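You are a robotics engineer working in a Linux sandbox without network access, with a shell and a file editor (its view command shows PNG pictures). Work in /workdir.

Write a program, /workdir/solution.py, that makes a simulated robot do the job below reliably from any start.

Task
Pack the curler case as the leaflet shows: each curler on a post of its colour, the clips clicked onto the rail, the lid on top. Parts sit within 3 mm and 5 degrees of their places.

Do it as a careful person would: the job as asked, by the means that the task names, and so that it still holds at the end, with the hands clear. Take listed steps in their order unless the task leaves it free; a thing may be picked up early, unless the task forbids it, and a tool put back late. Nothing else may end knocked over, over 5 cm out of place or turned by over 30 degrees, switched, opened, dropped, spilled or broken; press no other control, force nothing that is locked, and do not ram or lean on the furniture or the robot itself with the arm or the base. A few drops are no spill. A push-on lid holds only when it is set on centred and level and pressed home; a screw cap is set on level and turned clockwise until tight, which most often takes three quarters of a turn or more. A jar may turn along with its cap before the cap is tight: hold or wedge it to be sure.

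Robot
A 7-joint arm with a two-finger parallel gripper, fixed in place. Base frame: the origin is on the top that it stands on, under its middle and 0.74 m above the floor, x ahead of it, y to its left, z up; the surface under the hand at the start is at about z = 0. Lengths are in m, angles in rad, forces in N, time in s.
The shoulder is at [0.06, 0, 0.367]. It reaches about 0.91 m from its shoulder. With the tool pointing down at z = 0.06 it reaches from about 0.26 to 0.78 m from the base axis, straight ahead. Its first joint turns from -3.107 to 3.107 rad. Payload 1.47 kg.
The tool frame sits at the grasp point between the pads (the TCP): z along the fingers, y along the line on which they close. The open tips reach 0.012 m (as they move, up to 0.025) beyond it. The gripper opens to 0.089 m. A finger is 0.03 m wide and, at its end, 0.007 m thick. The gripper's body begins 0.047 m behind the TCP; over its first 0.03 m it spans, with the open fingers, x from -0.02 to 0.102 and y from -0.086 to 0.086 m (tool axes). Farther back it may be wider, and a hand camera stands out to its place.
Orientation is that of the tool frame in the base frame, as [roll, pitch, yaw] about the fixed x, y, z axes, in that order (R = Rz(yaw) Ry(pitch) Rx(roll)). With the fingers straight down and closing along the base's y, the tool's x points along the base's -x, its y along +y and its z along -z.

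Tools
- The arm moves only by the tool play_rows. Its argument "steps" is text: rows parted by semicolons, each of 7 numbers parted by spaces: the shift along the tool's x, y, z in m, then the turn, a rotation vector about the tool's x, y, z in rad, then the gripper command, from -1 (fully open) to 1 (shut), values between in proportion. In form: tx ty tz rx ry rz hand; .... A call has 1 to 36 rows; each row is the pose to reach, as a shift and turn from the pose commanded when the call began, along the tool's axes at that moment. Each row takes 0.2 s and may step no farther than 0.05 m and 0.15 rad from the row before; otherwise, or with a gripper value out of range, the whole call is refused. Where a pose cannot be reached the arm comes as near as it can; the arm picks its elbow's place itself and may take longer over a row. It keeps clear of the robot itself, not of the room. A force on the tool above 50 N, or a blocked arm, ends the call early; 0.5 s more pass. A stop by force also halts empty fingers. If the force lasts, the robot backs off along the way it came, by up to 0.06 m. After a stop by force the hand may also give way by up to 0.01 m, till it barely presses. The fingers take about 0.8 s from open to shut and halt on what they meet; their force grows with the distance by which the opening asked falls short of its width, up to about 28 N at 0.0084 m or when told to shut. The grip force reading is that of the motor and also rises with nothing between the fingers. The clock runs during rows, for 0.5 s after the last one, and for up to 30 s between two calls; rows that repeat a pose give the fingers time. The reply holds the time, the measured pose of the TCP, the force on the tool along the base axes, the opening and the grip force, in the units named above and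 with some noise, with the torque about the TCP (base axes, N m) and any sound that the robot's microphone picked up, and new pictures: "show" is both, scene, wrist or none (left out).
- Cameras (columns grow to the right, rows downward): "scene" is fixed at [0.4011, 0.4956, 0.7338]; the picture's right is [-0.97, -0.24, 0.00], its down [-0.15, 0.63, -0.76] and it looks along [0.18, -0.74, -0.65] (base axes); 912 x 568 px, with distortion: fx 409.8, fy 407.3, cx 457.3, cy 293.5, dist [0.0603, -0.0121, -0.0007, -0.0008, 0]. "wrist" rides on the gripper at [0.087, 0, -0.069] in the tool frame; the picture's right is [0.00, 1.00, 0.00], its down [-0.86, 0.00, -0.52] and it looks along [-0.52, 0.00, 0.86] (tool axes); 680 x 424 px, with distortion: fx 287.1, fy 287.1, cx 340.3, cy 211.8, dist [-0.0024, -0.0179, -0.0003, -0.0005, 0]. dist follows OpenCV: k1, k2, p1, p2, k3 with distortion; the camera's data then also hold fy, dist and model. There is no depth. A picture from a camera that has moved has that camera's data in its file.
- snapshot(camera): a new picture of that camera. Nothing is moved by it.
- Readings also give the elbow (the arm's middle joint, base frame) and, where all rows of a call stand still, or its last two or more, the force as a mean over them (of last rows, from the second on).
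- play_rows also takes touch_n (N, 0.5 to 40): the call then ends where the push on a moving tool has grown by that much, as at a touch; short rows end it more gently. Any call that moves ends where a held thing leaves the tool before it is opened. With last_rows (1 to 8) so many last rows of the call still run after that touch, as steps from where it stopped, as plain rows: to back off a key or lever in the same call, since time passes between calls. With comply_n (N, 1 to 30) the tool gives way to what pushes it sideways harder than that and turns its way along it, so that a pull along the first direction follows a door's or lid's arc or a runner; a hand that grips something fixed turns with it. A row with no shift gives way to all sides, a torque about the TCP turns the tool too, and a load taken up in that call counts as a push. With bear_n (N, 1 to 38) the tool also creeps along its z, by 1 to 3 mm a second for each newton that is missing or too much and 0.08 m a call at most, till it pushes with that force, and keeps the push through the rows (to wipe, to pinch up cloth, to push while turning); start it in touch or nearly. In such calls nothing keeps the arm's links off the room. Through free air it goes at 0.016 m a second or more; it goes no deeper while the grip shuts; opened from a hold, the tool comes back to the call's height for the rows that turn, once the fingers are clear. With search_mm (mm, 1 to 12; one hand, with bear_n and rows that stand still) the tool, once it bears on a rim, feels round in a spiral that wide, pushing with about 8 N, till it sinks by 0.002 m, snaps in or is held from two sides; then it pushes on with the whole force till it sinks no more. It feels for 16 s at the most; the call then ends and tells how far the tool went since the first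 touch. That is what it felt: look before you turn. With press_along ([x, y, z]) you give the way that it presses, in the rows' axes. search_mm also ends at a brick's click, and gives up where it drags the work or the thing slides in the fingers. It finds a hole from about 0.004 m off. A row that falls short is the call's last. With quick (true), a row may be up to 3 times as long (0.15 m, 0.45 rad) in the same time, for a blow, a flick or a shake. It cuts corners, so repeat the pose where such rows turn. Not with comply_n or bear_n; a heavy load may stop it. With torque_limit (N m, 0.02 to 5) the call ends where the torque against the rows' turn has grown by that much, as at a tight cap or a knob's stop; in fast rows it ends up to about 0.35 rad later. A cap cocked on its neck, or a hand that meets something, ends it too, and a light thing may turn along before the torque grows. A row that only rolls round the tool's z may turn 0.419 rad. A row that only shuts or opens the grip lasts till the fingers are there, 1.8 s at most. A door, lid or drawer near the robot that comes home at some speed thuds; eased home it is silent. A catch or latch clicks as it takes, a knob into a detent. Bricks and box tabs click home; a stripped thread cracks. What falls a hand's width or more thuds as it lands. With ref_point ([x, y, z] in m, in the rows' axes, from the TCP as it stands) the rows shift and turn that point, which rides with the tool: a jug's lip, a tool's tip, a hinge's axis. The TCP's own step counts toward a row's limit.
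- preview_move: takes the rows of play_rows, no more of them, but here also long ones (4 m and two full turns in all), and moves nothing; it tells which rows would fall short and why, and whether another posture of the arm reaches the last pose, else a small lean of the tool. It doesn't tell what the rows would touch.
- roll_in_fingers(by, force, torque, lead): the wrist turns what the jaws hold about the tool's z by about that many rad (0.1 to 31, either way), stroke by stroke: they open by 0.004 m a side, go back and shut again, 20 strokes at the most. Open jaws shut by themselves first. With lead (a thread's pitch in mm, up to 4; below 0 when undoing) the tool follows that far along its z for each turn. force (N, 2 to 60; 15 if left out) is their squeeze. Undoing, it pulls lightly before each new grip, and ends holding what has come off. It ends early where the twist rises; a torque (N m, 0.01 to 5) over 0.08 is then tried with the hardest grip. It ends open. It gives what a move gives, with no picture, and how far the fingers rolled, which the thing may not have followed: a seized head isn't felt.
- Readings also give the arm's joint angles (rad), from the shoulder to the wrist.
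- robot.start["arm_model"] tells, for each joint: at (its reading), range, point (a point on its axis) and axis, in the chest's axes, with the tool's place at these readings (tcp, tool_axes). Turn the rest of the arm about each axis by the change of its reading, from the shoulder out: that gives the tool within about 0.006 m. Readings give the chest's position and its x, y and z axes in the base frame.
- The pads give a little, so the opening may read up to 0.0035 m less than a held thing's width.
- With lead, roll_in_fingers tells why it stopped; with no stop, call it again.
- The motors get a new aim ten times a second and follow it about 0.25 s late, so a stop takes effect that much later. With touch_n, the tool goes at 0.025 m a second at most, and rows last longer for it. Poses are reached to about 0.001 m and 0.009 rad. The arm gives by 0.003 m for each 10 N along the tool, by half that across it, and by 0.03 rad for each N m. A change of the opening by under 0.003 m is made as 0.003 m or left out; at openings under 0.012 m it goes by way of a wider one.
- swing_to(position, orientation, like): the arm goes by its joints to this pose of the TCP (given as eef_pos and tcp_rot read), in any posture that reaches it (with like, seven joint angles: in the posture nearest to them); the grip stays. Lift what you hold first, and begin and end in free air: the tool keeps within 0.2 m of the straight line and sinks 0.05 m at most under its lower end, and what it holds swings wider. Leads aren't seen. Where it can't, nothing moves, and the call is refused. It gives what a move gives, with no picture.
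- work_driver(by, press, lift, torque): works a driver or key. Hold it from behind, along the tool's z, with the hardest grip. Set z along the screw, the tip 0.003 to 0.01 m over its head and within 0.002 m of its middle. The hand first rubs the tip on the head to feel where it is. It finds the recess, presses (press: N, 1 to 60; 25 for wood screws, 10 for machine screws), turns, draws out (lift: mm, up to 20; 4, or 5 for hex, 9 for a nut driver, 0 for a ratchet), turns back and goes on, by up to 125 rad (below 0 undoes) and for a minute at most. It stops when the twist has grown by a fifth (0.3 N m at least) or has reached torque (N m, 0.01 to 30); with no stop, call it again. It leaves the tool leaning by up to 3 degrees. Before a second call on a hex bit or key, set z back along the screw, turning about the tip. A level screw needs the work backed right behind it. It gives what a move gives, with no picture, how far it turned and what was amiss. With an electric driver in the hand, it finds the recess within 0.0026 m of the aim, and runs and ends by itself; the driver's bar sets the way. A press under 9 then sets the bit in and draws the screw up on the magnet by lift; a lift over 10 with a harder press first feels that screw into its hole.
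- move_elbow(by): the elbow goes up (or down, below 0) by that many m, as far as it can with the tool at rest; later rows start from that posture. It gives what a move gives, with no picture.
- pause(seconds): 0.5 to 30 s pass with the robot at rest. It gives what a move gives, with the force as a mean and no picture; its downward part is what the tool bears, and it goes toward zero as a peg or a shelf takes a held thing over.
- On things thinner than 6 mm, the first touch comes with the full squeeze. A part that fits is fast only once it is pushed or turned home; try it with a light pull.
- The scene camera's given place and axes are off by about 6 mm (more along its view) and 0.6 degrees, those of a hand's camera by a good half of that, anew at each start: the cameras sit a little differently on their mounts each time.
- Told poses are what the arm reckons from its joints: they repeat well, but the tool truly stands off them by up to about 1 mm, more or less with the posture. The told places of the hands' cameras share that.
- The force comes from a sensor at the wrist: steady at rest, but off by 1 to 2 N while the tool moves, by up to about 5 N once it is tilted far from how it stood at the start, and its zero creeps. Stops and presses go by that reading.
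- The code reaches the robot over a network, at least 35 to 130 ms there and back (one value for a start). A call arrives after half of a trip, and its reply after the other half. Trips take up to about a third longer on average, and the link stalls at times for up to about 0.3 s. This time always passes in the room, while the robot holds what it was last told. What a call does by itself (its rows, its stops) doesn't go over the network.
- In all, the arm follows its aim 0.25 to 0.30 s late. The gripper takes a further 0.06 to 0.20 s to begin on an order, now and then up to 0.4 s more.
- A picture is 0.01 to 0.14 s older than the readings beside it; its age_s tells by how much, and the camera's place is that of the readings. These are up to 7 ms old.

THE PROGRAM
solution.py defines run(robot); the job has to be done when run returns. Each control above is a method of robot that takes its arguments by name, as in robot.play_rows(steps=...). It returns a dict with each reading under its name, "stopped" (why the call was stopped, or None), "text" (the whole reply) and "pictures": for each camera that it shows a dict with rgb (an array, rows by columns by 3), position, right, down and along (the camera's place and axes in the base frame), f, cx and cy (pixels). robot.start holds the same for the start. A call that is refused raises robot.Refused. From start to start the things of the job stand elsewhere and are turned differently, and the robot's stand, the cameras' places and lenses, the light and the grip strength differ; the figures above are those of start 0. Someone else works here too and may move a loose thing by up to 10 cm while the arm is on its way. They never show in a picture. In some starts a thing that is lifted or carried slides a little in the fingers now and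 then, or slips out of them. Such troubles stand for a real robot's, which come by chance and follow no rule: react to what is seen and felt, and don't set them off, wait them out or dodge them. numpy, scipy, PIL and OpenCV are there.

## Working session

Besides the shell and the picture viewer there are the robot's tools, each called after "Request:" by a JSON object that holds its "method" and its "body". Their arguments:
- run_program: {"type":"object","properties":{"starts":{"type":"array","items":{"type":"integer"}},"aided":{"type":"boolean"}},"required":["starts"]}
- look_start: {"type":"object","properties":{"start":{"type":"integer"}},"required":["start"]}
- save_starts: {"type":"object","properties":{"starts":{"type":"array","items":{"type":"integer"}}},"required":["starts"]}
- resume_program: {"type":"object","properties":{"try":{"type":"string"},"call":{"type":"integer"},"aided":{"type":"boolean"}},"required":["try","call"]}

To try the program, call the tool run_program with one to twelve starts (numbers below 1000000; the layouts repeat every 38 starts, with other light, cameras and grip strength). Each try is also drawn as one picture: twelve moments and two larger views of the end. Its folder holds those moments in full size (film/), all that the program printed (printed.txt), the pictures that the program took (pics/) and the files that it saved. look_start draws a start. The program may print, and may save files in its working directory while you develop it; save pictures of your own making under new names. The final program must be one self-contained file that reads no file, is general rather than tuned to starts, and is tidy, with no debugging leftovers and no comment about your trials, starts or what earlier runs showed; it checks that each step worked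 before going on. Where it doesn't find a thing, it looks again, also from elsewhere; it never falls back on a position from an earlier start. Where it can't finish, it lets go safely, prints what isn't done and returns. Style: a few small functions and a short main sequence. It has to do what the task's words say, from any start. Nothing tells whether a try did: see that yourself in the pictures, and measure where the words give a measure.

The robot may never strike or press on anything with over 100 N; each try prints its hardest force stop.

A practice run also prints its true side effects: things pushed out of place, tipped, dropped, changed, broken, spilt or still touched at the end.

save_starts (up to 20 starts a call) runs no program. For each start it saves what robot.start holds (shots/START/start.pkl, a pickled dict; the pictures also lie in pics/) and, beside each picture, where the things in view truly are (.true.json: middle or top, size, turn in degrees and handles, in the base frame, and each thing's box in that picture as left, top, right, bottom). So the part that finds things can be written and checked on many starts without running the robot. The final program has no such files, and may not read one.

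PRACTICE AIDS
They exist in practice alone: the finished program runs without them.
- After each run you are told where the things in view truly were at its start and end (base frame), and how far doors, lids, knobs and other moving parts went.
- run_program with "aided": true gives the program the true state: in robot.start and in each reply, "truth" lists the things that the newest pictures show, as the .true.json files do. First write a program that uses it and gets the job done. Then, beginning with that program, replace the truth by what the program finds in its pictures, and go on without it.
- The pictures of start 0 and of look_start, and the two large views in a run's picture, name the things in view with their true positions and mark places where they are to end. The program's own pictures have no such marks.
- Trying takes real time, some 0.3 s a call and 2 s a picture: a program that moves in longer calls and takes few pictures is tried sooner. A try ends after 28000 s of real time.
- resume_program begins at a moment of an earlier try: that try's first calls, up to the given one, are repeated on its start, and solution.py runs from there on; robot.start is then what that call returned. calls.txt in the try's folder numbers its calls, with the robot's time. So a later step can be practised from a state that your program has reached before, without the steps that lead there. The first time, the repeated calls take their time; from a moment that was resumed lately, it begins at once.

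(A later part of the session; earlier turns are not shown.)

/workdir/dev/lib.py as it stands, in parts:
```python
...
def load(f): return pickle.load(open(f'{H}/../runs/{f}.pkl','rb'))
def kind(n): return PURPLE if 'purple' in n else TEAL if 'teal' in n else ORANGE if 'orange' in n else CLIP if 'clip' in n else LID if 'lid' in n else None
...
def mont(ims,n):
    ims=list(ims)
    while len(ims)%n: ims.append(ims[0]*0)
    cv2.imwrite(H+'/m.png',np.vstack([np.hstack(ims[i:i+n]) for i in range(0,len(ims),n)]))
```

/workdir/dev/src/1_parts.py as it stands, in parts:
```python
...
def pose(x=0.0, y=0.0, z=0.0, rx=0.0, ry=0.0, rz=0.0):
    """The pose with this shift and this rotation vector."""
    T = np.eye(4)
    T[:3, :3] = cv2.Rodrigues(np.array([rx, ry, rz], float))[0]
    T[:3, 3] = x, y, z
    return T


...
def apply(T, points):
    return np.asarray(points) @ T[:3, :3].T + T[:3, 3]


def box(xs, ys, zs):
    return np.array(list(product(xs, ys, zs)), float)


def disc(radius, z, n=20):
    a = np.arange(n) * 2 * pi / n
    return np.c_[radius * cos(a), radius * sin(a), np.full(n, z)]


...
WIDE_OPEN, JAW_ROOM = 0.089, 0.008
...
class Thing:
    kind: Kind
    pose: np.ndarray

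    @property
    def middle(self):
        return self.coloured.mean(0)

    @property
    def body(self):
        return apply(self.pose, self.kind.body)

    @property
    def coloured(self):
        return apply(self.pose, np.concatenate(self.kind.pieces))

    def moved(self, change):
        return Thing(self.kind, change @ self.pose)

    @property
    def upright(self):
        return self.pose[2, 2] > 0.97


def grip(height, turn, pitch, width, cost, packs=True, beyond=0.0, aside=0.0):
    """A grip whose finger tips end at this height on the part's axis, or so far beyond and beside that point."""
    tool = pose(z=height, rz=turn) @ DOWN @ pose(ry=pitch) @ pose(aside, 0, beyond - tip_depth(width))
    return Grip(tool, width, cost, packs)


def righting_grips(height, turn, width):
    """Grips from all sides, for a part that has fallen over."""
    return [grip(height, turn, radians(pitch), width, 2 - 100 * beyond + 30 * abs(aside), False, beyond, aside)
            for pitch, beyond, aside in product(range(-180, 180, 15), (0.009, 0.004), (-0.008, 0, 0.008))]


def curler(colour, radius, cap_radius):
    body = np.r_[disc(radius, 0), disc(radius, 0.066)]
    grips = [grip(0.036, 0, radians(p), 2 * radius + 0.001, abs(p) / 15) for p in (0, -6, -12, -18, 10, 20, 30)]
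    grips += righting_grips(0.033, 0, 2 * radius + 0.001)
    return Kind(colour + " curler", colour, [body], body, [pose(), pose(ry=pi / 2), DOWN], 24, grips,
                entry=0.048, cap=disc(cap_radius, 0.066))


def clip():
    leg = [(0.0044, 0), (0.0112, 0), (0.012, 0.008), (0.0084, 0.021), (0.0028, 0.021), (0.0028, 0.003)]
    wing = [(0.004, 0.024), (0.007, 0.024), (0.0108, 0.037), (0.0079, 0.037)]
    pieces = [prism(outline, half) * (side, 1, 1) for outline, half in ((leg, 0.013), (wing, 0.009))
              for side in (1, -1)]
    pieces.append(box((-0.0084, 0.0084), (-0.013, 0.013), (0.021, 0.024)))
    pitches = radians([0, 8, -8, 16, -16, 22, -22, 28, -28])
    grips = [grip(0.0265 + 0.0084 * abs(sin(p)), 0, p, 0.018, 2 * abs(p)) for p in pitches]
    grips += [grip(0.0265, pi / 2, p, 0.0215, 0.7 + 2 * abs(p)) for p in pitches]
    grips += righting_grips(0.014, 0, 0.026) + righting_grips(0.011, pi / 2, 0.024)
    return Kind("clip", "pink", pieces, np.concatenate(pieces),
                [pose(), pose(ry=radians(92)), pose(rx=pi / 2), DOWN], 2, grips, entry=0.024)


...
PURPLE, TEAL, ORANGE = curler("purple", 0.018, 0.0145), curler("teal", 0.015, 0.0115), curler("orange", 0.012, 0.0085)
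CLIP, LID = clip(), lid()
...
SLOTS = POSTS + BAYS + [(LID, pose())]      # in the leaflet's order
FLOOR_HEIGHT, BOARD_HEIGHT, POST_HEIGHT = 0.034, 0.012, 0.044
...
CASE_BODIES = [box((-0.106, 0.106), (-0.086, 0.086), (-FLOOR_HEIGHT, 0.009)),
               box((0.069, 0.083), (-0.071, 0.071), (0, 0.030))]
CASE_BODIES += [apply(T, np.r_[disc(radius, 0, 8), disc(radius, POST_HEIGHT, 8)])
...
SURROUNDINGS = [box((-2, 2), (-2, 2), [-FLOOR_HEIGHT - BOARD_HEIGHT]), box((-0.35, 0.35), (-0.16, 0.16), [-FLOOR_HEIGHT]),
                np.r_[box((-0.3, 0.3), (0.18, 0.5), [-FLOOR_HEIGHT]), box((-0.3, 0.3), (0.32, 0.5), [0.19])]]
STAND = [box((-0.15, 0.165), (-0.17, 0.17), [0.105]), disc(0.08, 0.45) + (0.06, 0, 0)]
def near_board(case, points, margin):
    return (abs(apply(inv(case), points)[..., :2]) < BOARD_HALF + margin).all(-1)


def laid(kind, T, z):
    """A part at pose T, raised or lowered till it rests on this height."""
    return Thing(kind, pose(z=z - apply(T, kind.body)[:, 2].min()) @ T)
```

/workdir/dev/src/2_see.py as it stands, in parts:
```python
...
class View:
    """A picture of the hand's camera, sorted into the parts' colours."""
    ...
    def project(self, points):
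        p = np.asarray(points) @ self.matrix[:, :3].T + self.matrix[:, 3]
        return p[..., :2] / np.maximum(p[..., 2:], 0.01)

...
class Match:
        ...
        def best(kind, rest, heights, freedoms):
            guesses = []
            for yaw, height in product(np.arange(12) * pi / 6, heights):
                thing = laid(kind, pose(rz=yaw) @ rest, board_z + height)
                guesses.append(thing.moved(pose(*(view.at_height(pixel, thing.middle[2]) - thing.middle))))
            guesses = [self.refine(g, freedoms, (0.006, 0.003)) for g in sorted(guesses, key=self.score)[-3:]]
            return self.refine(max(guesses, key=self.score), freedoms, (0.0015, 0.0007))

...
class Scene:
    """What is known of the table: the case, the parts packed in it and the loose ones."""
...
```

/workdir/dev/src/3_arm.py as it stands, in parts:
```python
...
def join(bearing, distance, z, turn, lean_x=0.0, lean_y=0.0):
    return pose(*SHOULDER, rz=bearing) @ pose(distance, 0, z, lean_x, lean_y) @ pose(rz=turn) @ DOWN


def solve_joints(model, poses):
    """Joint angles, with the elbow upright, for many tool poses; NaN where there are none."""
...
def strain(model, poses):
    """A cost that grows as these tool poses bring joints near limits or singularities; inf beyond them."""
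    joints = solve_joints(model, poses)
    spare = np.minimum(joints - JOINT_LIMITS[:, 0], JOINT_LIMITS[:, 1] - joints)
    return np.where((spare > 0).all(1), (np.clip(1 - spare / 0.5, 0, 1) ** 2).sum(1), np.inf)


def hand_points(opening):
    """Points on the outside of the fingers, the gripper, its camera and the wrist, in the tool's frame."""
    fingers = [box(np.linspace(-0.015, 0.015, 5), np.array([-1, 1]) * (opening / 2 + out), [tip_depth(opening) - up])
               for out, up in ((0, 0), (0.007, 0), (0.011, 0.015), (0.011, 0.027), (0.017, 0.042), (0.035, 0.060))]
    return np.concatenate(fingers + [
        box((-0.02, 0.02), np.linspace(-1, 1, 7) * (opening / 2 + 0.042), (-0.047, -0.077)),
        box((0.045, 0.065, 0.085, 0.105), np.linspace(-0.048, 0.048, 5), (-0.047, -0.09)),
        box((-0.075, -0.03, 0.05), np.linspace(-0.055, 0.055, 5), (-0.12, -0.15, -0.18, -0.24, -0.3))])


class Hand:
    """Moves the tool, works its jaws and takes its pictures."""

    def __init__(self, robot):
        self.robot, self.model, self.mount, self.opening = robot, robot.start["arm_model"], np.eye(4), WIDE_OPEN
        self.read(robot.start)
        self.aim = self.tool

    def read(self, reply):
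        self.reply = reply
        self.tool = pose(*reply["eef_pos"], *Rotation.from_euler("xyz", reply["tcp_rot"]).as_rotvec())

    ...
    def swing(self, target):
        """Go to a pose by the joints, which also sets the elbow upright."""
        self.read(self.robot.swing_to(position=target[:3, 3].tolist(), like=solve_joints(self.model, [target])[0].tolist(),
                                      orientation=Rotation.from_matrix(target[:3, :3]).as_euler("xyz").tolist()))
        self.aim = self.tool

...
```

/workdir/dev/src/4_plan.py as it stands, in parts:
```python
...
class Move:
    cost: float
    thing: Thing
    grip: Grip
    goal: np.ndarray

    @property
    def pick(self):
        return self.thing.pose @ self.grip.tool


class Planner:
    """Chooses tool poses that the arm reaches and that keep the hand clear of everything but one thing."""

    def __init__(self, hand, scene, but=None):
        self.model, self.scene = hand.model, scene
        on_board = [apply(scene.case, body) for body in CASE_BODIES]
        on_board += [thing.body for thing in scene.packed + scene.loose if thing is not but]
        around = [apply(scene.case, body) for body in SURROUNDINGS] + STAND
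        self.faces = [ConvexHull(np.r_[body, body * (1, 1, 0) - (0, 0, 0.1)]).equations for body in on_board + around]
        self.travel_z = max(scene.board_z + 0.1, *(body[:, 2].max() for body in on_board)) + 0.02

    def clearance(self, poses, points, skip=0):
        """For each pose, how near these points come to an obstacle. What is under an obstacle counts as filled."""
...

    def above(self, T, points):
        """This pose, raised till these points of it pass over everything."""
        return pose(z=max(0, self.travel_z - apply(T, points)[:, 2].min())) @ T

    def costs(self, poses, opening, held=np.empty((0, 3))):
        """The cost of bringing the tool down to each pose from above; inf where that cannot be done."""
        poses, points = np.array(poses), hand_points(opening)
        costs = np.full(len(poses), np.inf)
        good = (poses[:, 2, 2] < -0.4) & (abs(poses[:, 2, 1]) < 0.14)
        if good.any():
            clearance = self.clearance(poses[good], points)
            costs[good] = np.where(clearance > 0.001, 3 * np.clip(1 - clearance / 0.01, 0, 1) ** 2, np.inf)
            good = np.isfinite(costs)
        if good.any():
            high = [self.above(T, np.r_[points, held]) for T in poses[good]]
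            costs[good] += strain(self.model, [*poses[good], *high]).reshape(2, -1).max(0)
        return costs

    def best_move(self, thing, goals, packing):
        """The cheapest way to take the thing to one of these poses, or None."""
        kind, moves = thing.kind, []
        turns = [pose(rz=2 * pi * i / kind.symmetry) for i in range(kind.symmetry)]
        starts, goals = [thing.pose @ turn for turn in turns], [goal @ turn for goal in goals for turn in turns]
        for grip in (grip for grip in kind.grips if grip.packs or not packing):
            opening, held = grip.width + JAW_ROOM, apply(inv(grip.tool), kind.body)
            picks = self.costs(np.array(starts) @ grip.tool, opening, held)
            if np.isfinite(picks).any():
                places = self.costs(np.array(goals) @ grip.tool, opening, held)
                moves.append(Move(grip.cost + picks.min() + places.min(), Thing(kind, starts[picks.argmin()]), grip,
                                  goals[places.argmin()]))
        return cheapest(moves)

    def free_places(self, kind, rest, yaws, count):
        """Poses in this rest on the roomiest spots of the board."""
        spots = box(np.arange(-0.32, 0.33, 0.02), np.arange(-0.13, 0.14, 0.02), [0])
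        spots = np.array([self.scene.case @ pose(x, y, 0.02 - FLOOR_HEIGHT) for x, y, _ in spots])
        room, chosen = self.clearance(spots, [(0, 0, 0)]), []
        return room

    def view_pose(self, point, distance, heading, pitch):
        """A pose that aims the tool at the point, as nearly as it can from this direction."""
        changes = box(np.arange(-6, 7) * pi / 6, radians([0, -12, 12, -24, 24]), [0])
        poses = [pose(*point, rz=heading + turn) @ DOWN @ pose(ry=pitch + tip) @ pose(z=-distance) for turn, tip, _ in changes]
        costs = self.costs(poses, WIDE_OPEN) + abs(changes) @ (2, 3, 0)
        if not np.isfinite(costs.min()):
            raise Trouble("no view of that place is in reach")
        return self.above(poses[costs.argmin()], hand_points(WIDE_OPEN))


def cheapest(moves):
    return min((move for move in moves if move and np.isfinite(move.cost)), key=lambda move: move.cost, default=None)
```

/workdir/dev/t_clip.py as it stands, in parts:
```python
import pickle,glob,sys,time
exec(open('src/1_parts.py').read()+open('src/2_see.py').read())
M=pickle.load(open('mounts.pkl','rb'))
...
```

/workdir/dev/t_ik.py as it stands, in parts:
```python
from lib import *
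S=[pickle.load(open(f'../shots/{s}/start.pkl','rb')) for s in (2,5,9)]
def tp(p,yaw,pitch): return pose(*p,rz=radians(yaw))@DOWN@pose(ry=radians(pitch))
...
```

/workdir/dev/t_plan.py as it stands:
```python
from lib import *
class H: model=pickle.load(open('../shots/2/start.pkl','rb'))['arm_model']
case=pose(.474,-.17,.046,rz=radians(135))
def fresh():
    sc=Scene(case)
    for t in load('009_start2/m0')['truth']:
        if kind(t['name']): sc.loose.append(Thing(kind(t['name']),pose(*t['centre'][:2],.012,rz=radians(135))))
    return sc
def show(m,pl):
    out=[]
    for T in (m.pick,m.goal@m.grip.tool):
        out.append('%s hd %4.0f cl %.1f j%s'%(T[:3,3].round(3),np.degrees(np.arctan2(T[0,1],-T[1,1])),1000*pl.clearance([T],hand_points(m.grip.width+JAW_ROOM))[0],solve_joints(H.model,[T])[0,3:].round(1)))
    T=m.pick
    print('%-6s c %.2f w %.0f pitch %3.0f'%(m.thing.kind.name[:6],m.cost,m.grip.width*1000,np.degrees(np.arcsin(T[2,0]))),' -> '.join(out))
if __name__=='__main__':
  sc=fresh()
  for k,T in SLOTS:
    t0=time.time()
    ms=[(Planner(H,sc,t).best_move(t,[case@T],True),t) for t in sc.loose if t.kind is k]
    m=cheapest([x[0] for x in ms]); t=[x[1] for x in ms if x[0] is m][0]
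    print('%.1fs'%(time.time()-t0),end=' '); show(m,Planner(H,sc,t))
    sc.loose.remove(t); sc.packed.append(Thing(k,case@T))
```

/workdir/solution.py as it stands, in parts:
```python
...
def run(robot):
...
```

```bash
cd /workdir/dev; python - <<'E'
s=open('src/1_parts.py').read()
s=s.replace("0.0215, 0.7 + 2 * abs(p)","0.0215, 1.5 + 2 * abs(p)")
s=s.replace('''               box((0.069, 0.083), (-0.071, 0.071), (0, 0.030))]''','''               box((-0.119, 0.119), (-0.099, 0.099), (-FLOOR_HEIGHT, 0.006 - FLOOR_HEIGHT)),
               box((0.069, 0.083), (-0.071, 0.071), (0, 0.030))]''')
s=s.replace('''    def moved(self''','''    @property
    def solids(self):
        return [self.body] if self.kind is LID else [apply(self.pose, piece) for piece in self.kind.pieces]

    def moved(self''')
open('src/1_parts.py','w').write(s)
s=open('src/3_arm.py').read()
s=s.replace("spare / 0.5","spare / 0.3")
s=s.replace("(-0.047, -0.077)),","(-0.043, -0.077)),").replace("box((0.045, 0.065, 0.085, 0.105), np.linspace(-0.048, 0.048, 5), (-0.047, -0.09)),","box((0.045, 0.065, 0.085, 0.108), np.linspace(-0.05, 0.05, 6), (-0.042, -0.09)),")
open('src/3_arm.py','w').write(s)
s=open('src/4_plan.py').read()
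a=s.index('        on_board = [apply'); b=s.index('    def above')
s=s[:a]+'''        on_board = [apply(scene.case, body) for body in CASE_BODIES]
        on_board += [solid for thing in scene.packed + scene.loose if thing is not but for solid in thing.solids]
        self.on_board = columns(on_board)
        self.obstacles = self.on_board + columns([apply(scene.case, body) for body in SURROUNDINGS] + STAND)
        self.travel_z = max(scene.board_z + 0.1, *(body[:, 2].max() for body in on_board)) + 0.02

'''+s[b:]
s=s.replace('''class Planner:''','''def columns(bodies):
    """The faces of convex bodies that are filled up from below."""
    return [np.unique(ConvexHull(np.r_[body, body * (1, 1, 0) - (0, 0, 1)]).equations.round(6), axis=0) for body in bodies]


def clearance(poses, points, obstacles):
    """For each pose, how near these points of it come to the obstacles."""
    placed = np.array([apply(T, points) for T in poses])
    return np.min([(placed @ faces[:, :3].T + faces[:, 3]).max(2).min(1) for faces in obstacles], axis=0)


class Planner:''')
s=s.replace('''            clearance = self.clearance(poses[good], points)
            costs[good] = np.where(clearance > 0.001, 3 * np.clip(1 - clearance / 0.01, 0, 1) ** 2, np.inf)
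''','''            room = clearance(poses[good], points, self.obstacles)
            costs[good] = np.where(room > 0.001, 2 * np.exp(-room / 0.004), np.inf)
''')
a=s.index('    def free_places'); b=s.index('    def view_pose')
s=s[:a]+'''    def free_places(self, kind, rest, yaws):
        """Poses in this rest on the roomiest spots of the board."""
        spots = apply(self.scene.case, box(np.linspace(-0.3, 0.3, 31), np.linspace(-0.125, 0.125, 11), [-FLOOR_HEIGHT]))
        room, places = clearance([pose(*spot) for spot in spots], [(0, 0, 0)], self.on_board), []
        while room.max() > 0.034 and len(places) < 10 * len(yaws):
            spot = spots[room.argmax()]
            room[norm(spots - spot, axis=1) < 0.06] = 0
            for yaw in yaws:
                thing = laid(kind, pose(rz=yaw) @ rest, spot[2])
                places.append(pose(*(spot - thing.middle)[:2]) @ thing.pose)
        return [T for T in places if clearance([T], kind.body, self.on_board) > 0.012]

    def stand_up(self, thing):
        """The cheapest way to stand the thing on a free spot."""
        yaws = np.arange(24 / thing.kind.symmetry) * pi / 12
        return self.best_move(thing, self.free_places(thing.kind, pose(), yaws), False)

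    def lay_out(self, thing):
        """A way to lay the thing where it can be stood up from."""
        places = [T for rest in thing.kind.rests[1:3] if abs(rest[2, 2]) < 0.5
                  for T in self.free_places(thing.kind, rest, np.arange(12) * pi / 6)]
        return places

'''+s[b:]
open('src/4_plan.py','w').write(s)
s=open('t_plan.py').read()
s=s.replace("pl.clearance([T],hand_points(m.grip.width+JAW_ROOM))","clearance([T],hand_points(m.grip.width+JAW_ROOM),pl.obstacles)")
open('t_plan.py','w').write(s)
E
python t_plan.py
cat > t_plan2.py <<'E'
from t_plan import *
import matplotlib; matplotlib.use('Agg')
E
python -c "import matplotlib" 2>&1 | tail -1
cat > t_plan2.py <<'E'
from t_plan import *
sc=fresh(); t=[t for t in sc.loose if t.kind is PURPLE][1]; pl=Planner(H,sc,t)
pl_=pl.free_places(PURPLE,pose(),[0]); print([apply(inv(case),T[:3,3])[:2].round(2).tolist() for T in pl_])
for k,rest in ((PURPLE,PURPLE.rests[1]),(ORANGE,ORANGE.rests[1]),(CLIP,CLIP.rests[1]),(CLIP,CLIP.rests[2])):
  t0=time.time()
  places=pl.free_places(k,rest,np.arange(12)*pi/6); n=0
  for T in places[::7]:
    t1=time.time(); m=pl.stand_up(Thing(k,T))
    print(apply(inv(case),Thing(k,T).middle)[:2].round(2),'%.1fs'%(time.time()-t1),end=' ')
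    if m: show(m,pl)
    else: print(None)
    n+=1
    if n>5: break
E
python t_plan2.py
```

```text
1.9s purple c 0.54 w 37 pitch  -6 [ 0.387 -0.033  0.072] hd   -0 cl 18.8 j[ 2.7 -0.   0.3 -0.1] -> [ 0.488 -0.255  0.106] hd  -90 cl 12.5 j[2.1 0.1 0.6 0.9]
1.1s purple c 0.73 w 37 pitch  -6 [0.342 0.114 0.072] hd   -0 cl 18.0 j[2.7 0.1 0.3 0.3] -> [ 0.454 -0.219  0.106] hd  -60 cl 9.1 j[2.2 0.1 0.6 0.4]
0.5s purple c 1.11 w 37 pitch -12 [ 0.289 -0.038  0.071] hd  -30 cl 17.2 j[2.9 0.2 0.4 0.2] -> [ 0.42  -0.186  0.105] hd  -60 cl 10.1 j[2.3 0.2 0.7 0.4]
1.7s teal c c 0.36 w 31 pitch   0 [0.435 0.018 0.072] hd  105 cl 30.6 j[ 2.6  0.   0.3 -1.8] -> [ 0.523 -0.217  0.106] hd -135 cl 11.0 j[2.1 0.  0.6 1.9]
1.2s teal c c 1.21 w 31 pitch  -6 [ 0.335 -0.083  0.072] hd   15 cl 19.2 j[ 2.8 -0.2  0.3 -0.4] -> [ 0.49  -0.18   0.106] hd   45 cl 4.7 j[ 2.2 -0.2  0.6 -1. ]
0.5s teal c c 1.49 w 31 pitch -12 [0.292 0.066 0.072] hd   30 cl 17.2 j[ 2.9 -0.1  0.4 -0.1] -> [ 0.453 -0.141  0.106] hd   90 cl 4.7 j[ 2.5 -0.5  0.4 -1.4]
1.7s orange c 0.55 w 25 pitch  -6 [0.389 0.067 0.072] hd   15 cl 34.8 j[ 2.6 -0.   0.4 -0. ] -> [ 0.555 -0.186  0.106] hd -120 cl 10.8 j[2.  0.2 0.6 1.6]
1.0s orange c 0.75 w 25 pitch  -6 [0.339 0.015 0.072] hd   -0 cl 29.2 j[2.8 0.  0.3 0. ] -> [ 0.522 -0.147  0.106] hd   45 cl 9.7 j[ 2.1 -0.2  0.6 -0.9]
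0.4s orange c 1.66 w 25 pitch -18 [0.245 0.012 0.071] hd   -0 cl 31.7 j[3.  0.  0.5 0. ] -> [ 0.491 -0.108  0.105] hd   45 cl 9.7 j[ 2.2 -0.4  0.8 -0.6]
1.6s clip   c 0.47 w 18 pitch   0 [ 0.696 -0.229  0.063] hd  -45 cl 23.8 j[1.2 0.  0.9 0.4] -> [ 0.384 -0.152  0.107] hd  -45 cl 6.1 j[2.7 0.  0.3 0.3]
1.3s clip   c 1.07 w 18 pitch   0 [ 0.655 -0.188  0.063] hd  -45 cl 19.7 j[1.5 0.  0.7 0.5] -> [ 0.408 -0.128  0.107] hd  -45 cl 2.6 j[2.6 0.  0.4 0.4]
0.8s clip   c 1.38 w 18 pitch  -8 [ 0.735 -0.268  0.064] hd  135 cl 23.8 j[ 1.  -0.1  0.9 -2.7] -> [ 0.435 -0.107  0.108] hd  -45 cl 2.7 j[2.4 0.1 0.6 0.4]
0.4s clip   c 1.73 w 18 pitch -22 [ 0.771 -0.304  0.065] hd  135 cl 23.8 j[ 0.9 -0.3  0.6 -2.5] -> [ 0.463 -0.087  0.108] hd  -45 cl 2.9 j[2.1 0.2 0.9 0.3]
0.2s lid    c 0.06 w 14 pitch   0 [ 0.614 -0.373  0.117] hd  -45 cl 80.0 j[1.2 0.  1.  0.2] -> [ 0.474 -0.17   0.151] hd  -45 cl 14.0 j[2.3 0.  0.6 0.4]
ModuleNotFoundError: No module named 'matplotlib'
[[0.28, 0.12], [0.2, 0.12], [0.16, -0.02]]
[0.28 0.13] 0.1s None
[0.28 0.12] 0.1s None
[0.2  0.12] 0.4s None
[0.2  0.13] 0.5s None
[0.28 0.13] 0.1s None
[0.28 0.12] 0.1s None
[0.2  0.12] 0.3s None
[0.2  0.12] 0.3s None
[0.28 0.13] 0.2s None
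[0.28 0.12] 0.2s None
[0.2  0.13] 0.3s None
[0.2  0.13] 0.4s None
[ 0.16 -0.02] 0.3s None
[ 0.16 -0.02] 0.3s None
[0.28 0.13] 0.2s None
[0.28 0.13] 0.2s None
[0.2  0.13] 0.3s None
[0.2  0.13] 0.3s None
[ 0.16 -0.02] 0.5s None
[ 0.16 -0.02] 0.6s None
```

```bash
cd /workdir/dev; cat > t_geo.py <<'E'
from lib import *
ims=[]; best=[]
for s in range(38):
    st=pickle.load(open(f'../shots/{s}/start.pkl','rb')); pic=st['pictures']['scene']
    tool=pose(*st['eef_pos'],*Rotation.from_euler('xyz',st['tcp_rot']).as_rotvec())
    d=np.array(pic['position'])-tool[:3,3]; dl=tool[:3,:3].T@d/norm(d)
    best.append((s,dl,norm(d),tool,pic))
sel=sorted(best,key=lambda b:-abs(b[1][1])/b[2])[:4]+sorted(best,key=lambda b:-abs(b[1][0])/b[2])[:2]
for s,dl,dist,tool,pic in sel:
    v=View(pic,np.eye(4)); im=cv2.undistort(np.ascontiguousarray(pic["rgb"]), v.K, np.array(pic['dist']))[...,::-1]
    u=v.project(apply(tool,(0,0,-.13))); z=220/(v.K[0,0]*.2/dist); 
    A=np.array([[z,0,220-u[0]*z],[0,z,260-u[1]*z]]); big=cv2.warpAffine(im,A,(440,520),flags=cv2.INTER_CUBIC)
    for p in (v.project(apply(tool,hand_points(.089)))@A[:,:2].T+A[:,2]): cv2.circle(big,tuple(p.astype(int)),2,(0,0,255),-1)
    cv2.putText(big,'%d %s'%(s,dl.round(1)),(5,20),0,.6,(0,255,255),2)
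    ims.append(big)
mont(ims,3)
E
python t_geo.py
```

```text
(no output)
```

View /workdir/dev/m.png

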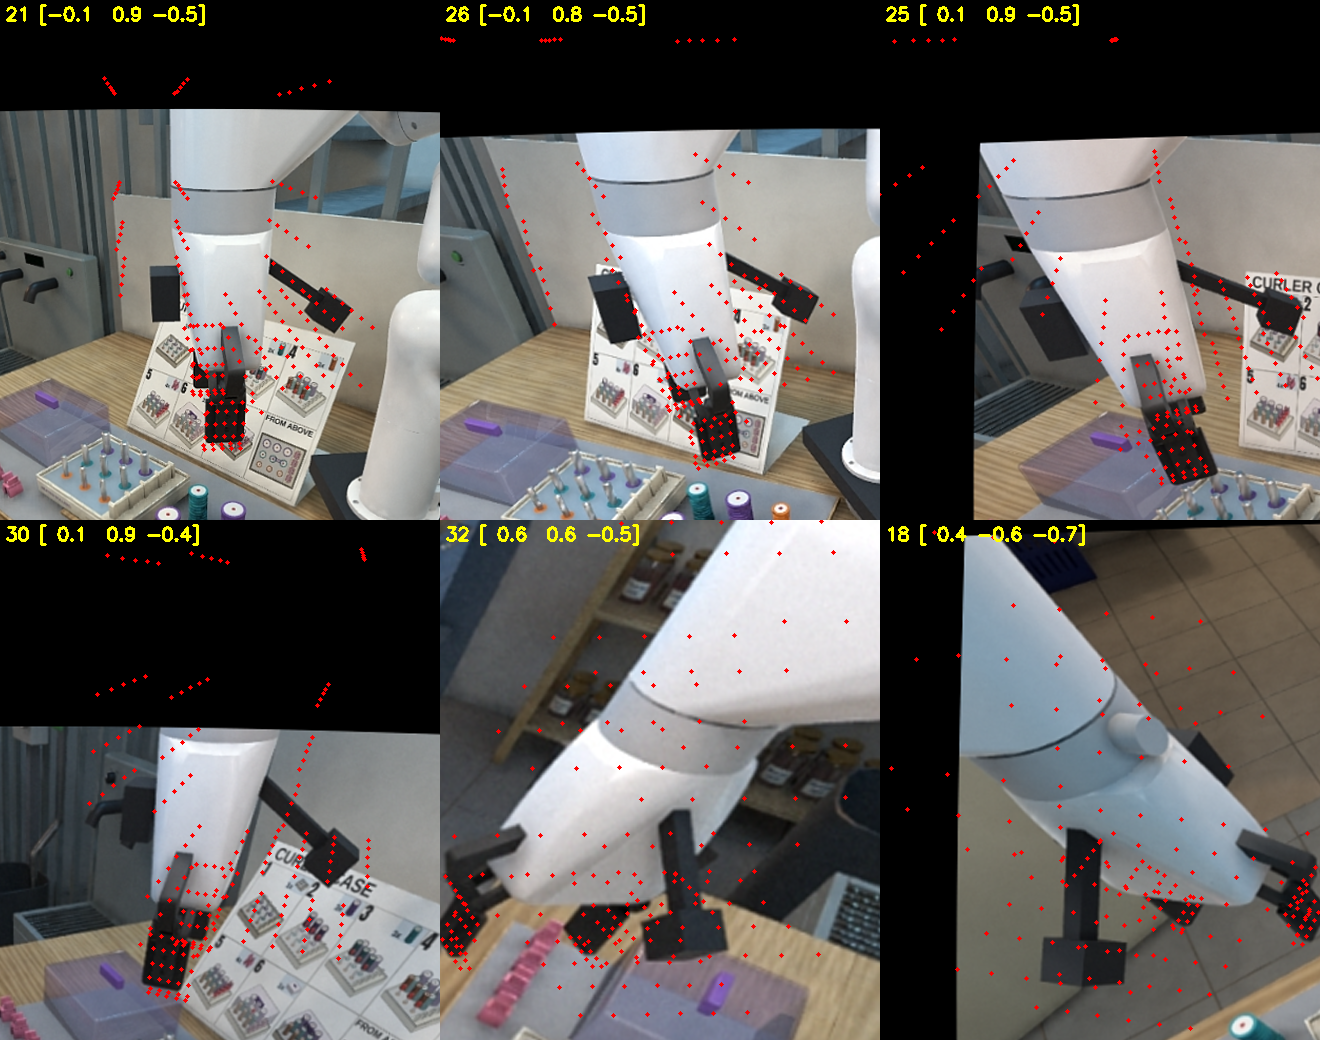

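```bash
cd /workdir/dev; python - <<'E'
s=open('src/1_parts.py').read()
s=s.replace('''               box((-0.119, 0.119), (-0.099, 0.099), (-FLOOR_HEIGHT, 0.006 - FLOOR_HEIGHT)),
''','''               box((-0.119, 0.119), (-0.03, 0.03), [-0.028]), box((-0.03, 0.03), (-0.099, 0.099), [-0.028]),
''')
s=s.replace("grips += righting_grips(0.033, 0, 2 * radius + 0.001)","grips += righting_grips(0.033, 0, 2 * radius + 0.001) + righting_grips(0.048, 0, 2 * radius + 0.001)")
open('src/1_parts.py','w').write(s)
s=open('src/3_arm.py').read()
a=s.index('    return np.concatenate(fingers + ['); b=s.index('class Hand')
s=s[:a]+'''    body = box((-0.022, 0.022), np.linspace(-1, 1, 7) * (opening / 2 + 0.042), (-0.043, -0.077))
    camera = box((0.05, 0.07, 0.088, 0.106), (-0.024, 0, 0.024), (-0.058, -0.09))
    back = box((-0.04, -0.058), (-0.025, 0, 0.025), (-0.072, -0.098, -0.125))
    wrist = [disc(0.04 - z / 12, z, 10) for z in (-0.12, -0.15, -0.18, -0.24, -0.3)]
    return np.concatenate([*fingers, body, camera, back, *wrist])


'''+s[b:]
open('src/3_arm.py','w').write(s)
s=open('src/4_plan.py').read()
a=s.index('    def best_move'); b=s.index('    def view_pose')
s=s[:a]+'''    def grip_costs(self, kind, grips, poses):
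        """For each grip and pose of a part, the least cost over the part's like turns, and the pose so turned."""
        turns = np.array([pose(rz=2 * pi * i / kind.symmetry) for i in range(kind.symmetry)])
        turned = np.reshape(poses, (-1, 1, 4, 4)) @ turns
        costs = np.reshape([self.costs(turned.reshape(-1, 4, 4) @ grip.tool, grip.width + JAW_ROOM,
                                       apply(inv(grip.tool), kind.body)) + grip.cost / 2 for grip in grips],
                           (len(grips), len(poses), len(turns)))
        return costs.min(2), turned[np.arange(len(poses)), costs.argmin(2)]

    def best_move(self, thing, grips, goals, later=0.0):
        """The cheapest way to take the thing to one of the goals, each with some later cost; or None."""
        picks, starts = self.grip_costs(thing.kind, grips, [thing.pose])
        usable = np.flatnonzero(np.isfinite(picks))
        if not (len(usable) and len(goals)):
            return None
        places, ends = self.grip_costs(thing.kind, [grips[i] for i in usable], goals)
        costs = picks[usable] + places + later
        i, j = np.unravel_index(costs.argmin(), costs.shape)
        move = Move(costs[i, j], thing, starts[usable[i], 0], grips[usable[i]], ends[i, j])
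        return move if np.isfinite(move.cost) else None

    def free_places(self, kind, rests, yaws):
        """Poses of a part on the roomiest spots of the board."""
        spots = apply(self.scene.case, box(np.linspace(-0.3, 0.3, 31), np.linspace(-0.125, 0.125, 11), [-FLOOR_HEIGHT]))
        room, places = clearance([pose(*spot) for spot in spots], [(0, 0, 0)], self.on_board), []
        for _ in range(12):
            if room.max() > 0.033:
                spot = spots[room.argmax()]
                room[norm(spots - spot, axis=1) < 0.07] = 0
                things = [laid(kind, pose(rz=yaw) @ rest, spot[2]) for rest, yaw in product(rests, yaws)]
                places += [pose(*(spot - thing.middle)[:2]) @ thing.pose for thing in things]
        return [T for T in places if clearance([T], kind.body, self.on_board) > 0.008]

    def clear_away(self, thing):
        """A way to stand the thing on a free spot or, failing that, to lay it where it can be stood up from."""
        kind = thing.kind
        standing = self.free_places(kind, [pose()], np.arange(0, 2 * pi / kind.symmetry, pi / 8))
        move = self.best_move(thing, kind.grips, standing)
        lying = self.free_places(kind, [T for T in kind.rests if abs(T[2, 2]) < 0.5], np.arange(16) * pi / 8)
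        if move or not (standing and lying):
            return move
        later = self.grip_costs(kind, kind.grips, lying)[0] + self.grip_costs(kind, kind.grips, standing)[0].min(1)[:, None]
        return self.best_move(thing, kind.grips, lying, later.min(0))

'''+s[b:]
s=s.replace('''    thing: Thing
    grip: Grip
    goal: np.ndarray

    @property
    def pick(self):
        return self.thing.pose @ self.grip.tool
''','''    thing: Thing
    start: np.ndarray       # its pose, turned to suit the grip
    grip: Grip
    goal: np.ndarray
''')
s=s[:s.index('\n\ndef cheapest')]
open('src/4_plan.py','w').write(s)
E
cat > t_plan.py <<'E'
from lib import *
class H: model=pickle.load(open('../shots/2/start.pkl','rb'))['arm_model']
case=pose(.474,-.17,.046,rz=radians(135))
def fresh():
    sc=Scene(case)
    for t in load('009_start2/m0')['truth']:
        if kind(t['name']): sc.loose.append(Thing(kind(t['name']),pose(*t['centre'][:2],.012,rz=radians(135))))
    return sc
def show(m,pl):
    out=[]
    for T in (m.start@m.grip.tool,m.goal@m.grip.tool):
        out.append('%s hd %4.0f p %3.0f cl %.1f j%s'%(apply(inv(case),T[:3,3])[:2].round(2),np.degrees(np.arctan2(T[0,1],-T[1,1])),np.degrees(np.arcsin(T[2,0])),1000*clearance([T],hand_points(m.grip.width+JAW_ROOM),pl.obstacles)[0],solve_joints(H.model,[T])[0,3:].round(1)))
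    print('%-6s c %.2f w %.0f'%(m.thing.kind.name[:6],m.cost,m.grip.width*1000),' -> '.join(out),'UP' if m.goal[2,2]>.9 else 'lying')
def packs(k): return [g for g in k.grips if g.packs]
def advance(sc,n,verbose=False):
  for k,T in SLOTS[:n]:
    t0=time.time()
    m=min(filter(None,[Planner(H,sc,t).best_move(t,packs(k),[case@T]) for t in sc.loose if t.kind is k]),key=lambda m:m.cost)
    if verbose: print('%.1fs'%(time.time()-t0),end=' '); show(m,Planner(H,sc,m.thing))
    sc.loose.remove(m.thing); sc.packed.append(Thing(k,case@T))
if __name__=='__main__': advance(fresh(),14,True)
E
cat > t_plan2.py <<'E'
from t_plan import *
import copy
rng=np.random.default_rng(int(sys.argv[1]))
for n in map(int,sys.argv[2:]):
    sc=fresh(); advance(sc,n); k=SLOTS[n][0]; t=min([t for t in sc.loose if t.kind is k],key=lambda t:rng.random()); sc.loose.remove(t)
    pl=Planner(H,sc)
    for rep in range(2):
        while True:
            rest=k.rests[1+rng.integers(len(k.rests)-2)]
            f=laid(k,pose(rz=rng.random()*6.28)@rest,.012); f=f.moved(pose(*(t.middle-f.middle)[:2]+rng.normal(0,.025,2)))
            if clearance([f.pose],np.r_[k.body,(k.body+k.body[::-1])/2],pl.on_board)>0 and near_board(case,f.middle,-.01): break
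        print('slot',n,k.name,apply(inv(case),f.middle)[:2].round(2))
        for step in range(3):
            t0=time.time(); m=pl.clear_away(f); print('   %.0fs'%(time.time()-t0),end=' ')
            if not m: print(None); break
            show(m,pl); f=Thing(k,m.goal)
            if f.upright: print('       pack:',bool(pl.best_move(f,packs(k),[case@SLOTS[n][1]]))); break
E
export OMP_NUM_THREADS=1; python t_plan.py | tail -6; (python t_plan2.py 1 0 4 7 > a.txt &  python t_plan2.py 2 1 9 12 > b.txt; wait); cat a.txt b.txt
```

```text
0.4s orange c 1.66 w 25 [0.29 0.03] hd   -0 p -18 cl 31.7 j[3.  0.  0.5 0. ] -> [ 0.03 -0.06] hd   45 p -18 cl 9.7 j[ 2.2 -0.4  0.8 -0.6] UP
1.5s clip   c 0.47 w 18 [-0.2  -0.12] hd  -45 p   0 cl 23.8 j[1.2 0.  0.9 0.4] -> [0.08 0.05] hd  -45 p   0 cl 6.1 j[2.7 0.  0.3 0.3] UP
1.3s clip   c 1.07 w 18 [-0.14 -0.12] hd  -45 p   0 cl 19.7 j[1.5 0.  0.7 0.5] -> [0.08 0.02] hd  -45 p   0 cl 2.6 j[2.6 0.  0.4 0.4] UP
0.8s clip   c 1.38 w 18 [-0.25 -0.12] hd  135 p  -8 cl 23.8 j[ 1.  -0.1  0.9 -2.7] -> [ 0.07 -0.02] hd  -45 p  -8 cl 2.7 j[2.4 0.1 0.6 0.4] UP
0.3s clip   c 1.73 w 18 [-0.31 -0.12] hd  135 p -22 cl 23.8 j[ 0.9 -0.3  0.6 -2.5] -> [ 0.07 -0.05] hd  -45 p -22 cl 2.9 j[2.1 0.2 0.9 0.3] UP
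0.2s lid    c 0.06 w 14 [-0.24  0.04] hd  -45 p   0 cl 80.0 j[1.2 0.  1.  0.2] -> [0. 0.] hd  -45 p   0 cl 14.0 j[2.3 0.  0.6 0.4] UP
slot 0 purple curler [0.22 0.01]
   40s None
slot 0 purple curler [0.22 0.02]
   39s purple c 4.20 w 37 [0.21 0.03] hd  -62 p -15 cl 5.1 j[2.8 0.7 0.3 0.3] -> [0.15 0.13] hd  -45 p -15 cl 13.1 j[2.7 0.1 0.4 0.1] lying
   3s purple c 1.68 w 37 [0.14 0.13] hd  -45 p -30 cl 7.4 j[2.5 0.1 0.8 0. ] -> [-0.08 -0.14] hd -120 p  60 cl 18.7 j[ 0.8 -0.8  1.7  2.4] UP
       pack: True
slot 4 teal curler [ 0.31 -0.02]
   56s None
slot 4 teal curler [ 0.29 -0.04]
   5s teal c c 2.07 w 31 [ 0.3  -0.05] hd  109 p -45 cl 4.1 j[ 2.6 -1.1  0.8 -0.1] -> [-0.08 -0.14] hd -120 p  45 cl 20.6 j[ 1.2 -0.7  1.4  2.4] UP
       pack: True
slot 7 orange curler [0.29 0.04]
   4s orange c 2.64 w 25 [0.31 0.03] hd   94 p -45 cl 4.5 j[ 2.8 -1.   0.8  0. ] -> [-0.07 -0.14] hd -120 p  45 cl 24.2 j[ 1.2 -0.7  1.4  2.4] UP
       pack: True
slot 7 orange curler [0.23 0.07]
   68s orange c 5.23 w 25 [0.23 0.07] hd   -5 p -15 cl 6.7 j[ 2.9 -0.2  0.3 -0. ] -> [ 0.2  -0.13] hd  -68 p -15 cl 6.7 j[2.5 0.7 0.4 0.6] lying
   5s orange c 2.37 w 25 [ 0.22 -0.13] hd  113 p -30 cl 5.4 j[ 2.5 -1.2  0.6 -0.4] -> [-0.07 -0.14] hd -105 p  60 cl 21.5 j[ 1.3 -0.9  1.4  2.5] UP
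       pack: True
slot 1 purple curler [ 0.32 -0.11]
   53s purple c 3.69 w 37 [ 0.31 -0.11] hd   82 p -15 cl 8.3 j[ 2.7 -0.6  0.4 -0.4] -> [ 0.3  -0.12] hd  -45 p -15 cl 6.4 j[2.6 0.7 0.4 0.5] lying
   7s purple c 1.68 w 37 [ 0.32 -0.12] hd  135 p -45 cl 7.3 j[ 2.6 -1.4  0.8 -0.1] -> [-0.08 -0.14] hd -120 p  45 cl 18.6 j[ 1.2 -0.7  1.4  2.4] UP
       pack: True
slot 1 purple curler [ 0.32 -0.11]
   7s purple c 1.68 w 37 [ 0.34 -0.12] hd   99 p -30 cl 7.4 j[ 2.5 -0.7  0.7 -0.3] -> [-0.08 -0.14] hd -120 p  60 cl 18.7 j[ 0.8 -0.8  1.7  2.4] UP
       pack: True
slot 9 clip [-0.3  -0.11]
   60s None
slot 9 clip [-0.33 -0.13]
   55s None
slot 12 clip [-0.31 -0.06]
   51s None
slot 12 clip [-0.32 -0.15]
   53s None
```

```bash
cd /workdir/dev; cat > t_plan3.py <<'E'
from t_plan import *
import cProfile,pstats
sc=fresh(); advance(sc,0)
t=[t for t in sc.loose if t.kind is CLIP][0]; sc.loose.remove(t); pl=Planner(H,sc); k=CLIP
def go():
  standing = pl.free_places(k, [pose()], np.arange(0, 2 * pi / k.symmetry, pi / 8))
  S=pl.grip_costs(k,k.grips,standing)[0]
  print('standing',len(standing),[(round(np.degrees(np.arcsin(g.tool[2,0]))),round(g.width*1000)) for g,c in zip(k.grips,S.min(1)) if np.isfinite(c) and not g.packs])
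  ok=[g for g,c in zip(k.grips,S.min(1)) if np.isfinite(c)]
  for rest in k.rests[1:3]:
    lying = pl.free_places(k, [rest], np.arange(16) * pi / 8)
    L=pl.grip_costs(k,ok,lying)[0]
    print('lying',len(lying),np.isfinite(L).any(0).sum(),[(round(np.degrees(np.arcsin(g.tool[2,0]))),round(g.width*1000)) for g,c in zip(ok,L.min(1)) if np.isfinite(c)])
cProfile.run('go()','p.prof'); pstats.Stats('p.prof').sort_stats('cumtime').print_stats(14)
E
OMP_NUM_THREADS=1 python t_plan3.py | cut -c1-1500 | grep -v '^$'
```

```text
standing 48 [(-45, 26), (-45, 26), (-30, 26), (-30, 26), (-30, 26), (-15, 26), (-15, 26), (-15, 26), (-15, 26), (-15, 26), (0, 26), (0, 26), (0, 26), (0, 26), (0, 26), (0, 26), (15, 26), (15, 26), (15, 26), (15, 26), (15, 26), (30, 26), (30, 26), (30, 26), (45, 26), (45, 26), (60, 26), (60, 26), (-45, 24), (-30, 24), (-15, 24), (-15, 24), (-15, 24), (0, 24), (0, 24), (0, 24), (0, 24), (0, 24), (0, 24), (15, 24), (15, 24), (15, 24), (30, 24), (45, 24), (60, 24)]
lying 96 0 []
lying 96 0 []
Mon Dec 28 19:19:34 2026    p.prof
         3396353 function calls in 12.946 seconds
   Ordered by: cumulative time
   List reduced from 141 to 14 due to restriction <14>
   ncalls  tottime  percall  cumtime  percall filename:lineno(function)
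        1    0.000    0.000   12.946   12.946 {built-in method builtins.exec}
        1    0.000    0.000   12.946   12.946 <string>:1(<module>)
        1    0.001    0.001   12.946   12.946 /workdir/dev/t_plan3.py:5(go)
        3    0.008    0.003   12.828    4.276 <string>:600(grip_costs)
      432    0.020    0.000   12.800    0.030 <string>:586(costs)
      390    3.241    0.008    8.589    0.022 <string>:565(clearance)
   102218    5.318    0.000    5.318    0.000 {method 'reduce' of 'numpy.ufunc' objects}
    15654    0.008    0.000    5.165    0.000 {method 'max' of 'numpy.ndarray' objects}
       63    0.002    0.000    4.057    0.064 <string>:466(strain)
       63    1.931    0.031    4.054    0.064 <string>:445(solve_joints)
     6642    0.178    0.000    1.197    0.000 <string>:432(split)
     6642    0.092    0.000    0.435    0.000 <string>:32(numbers)
```

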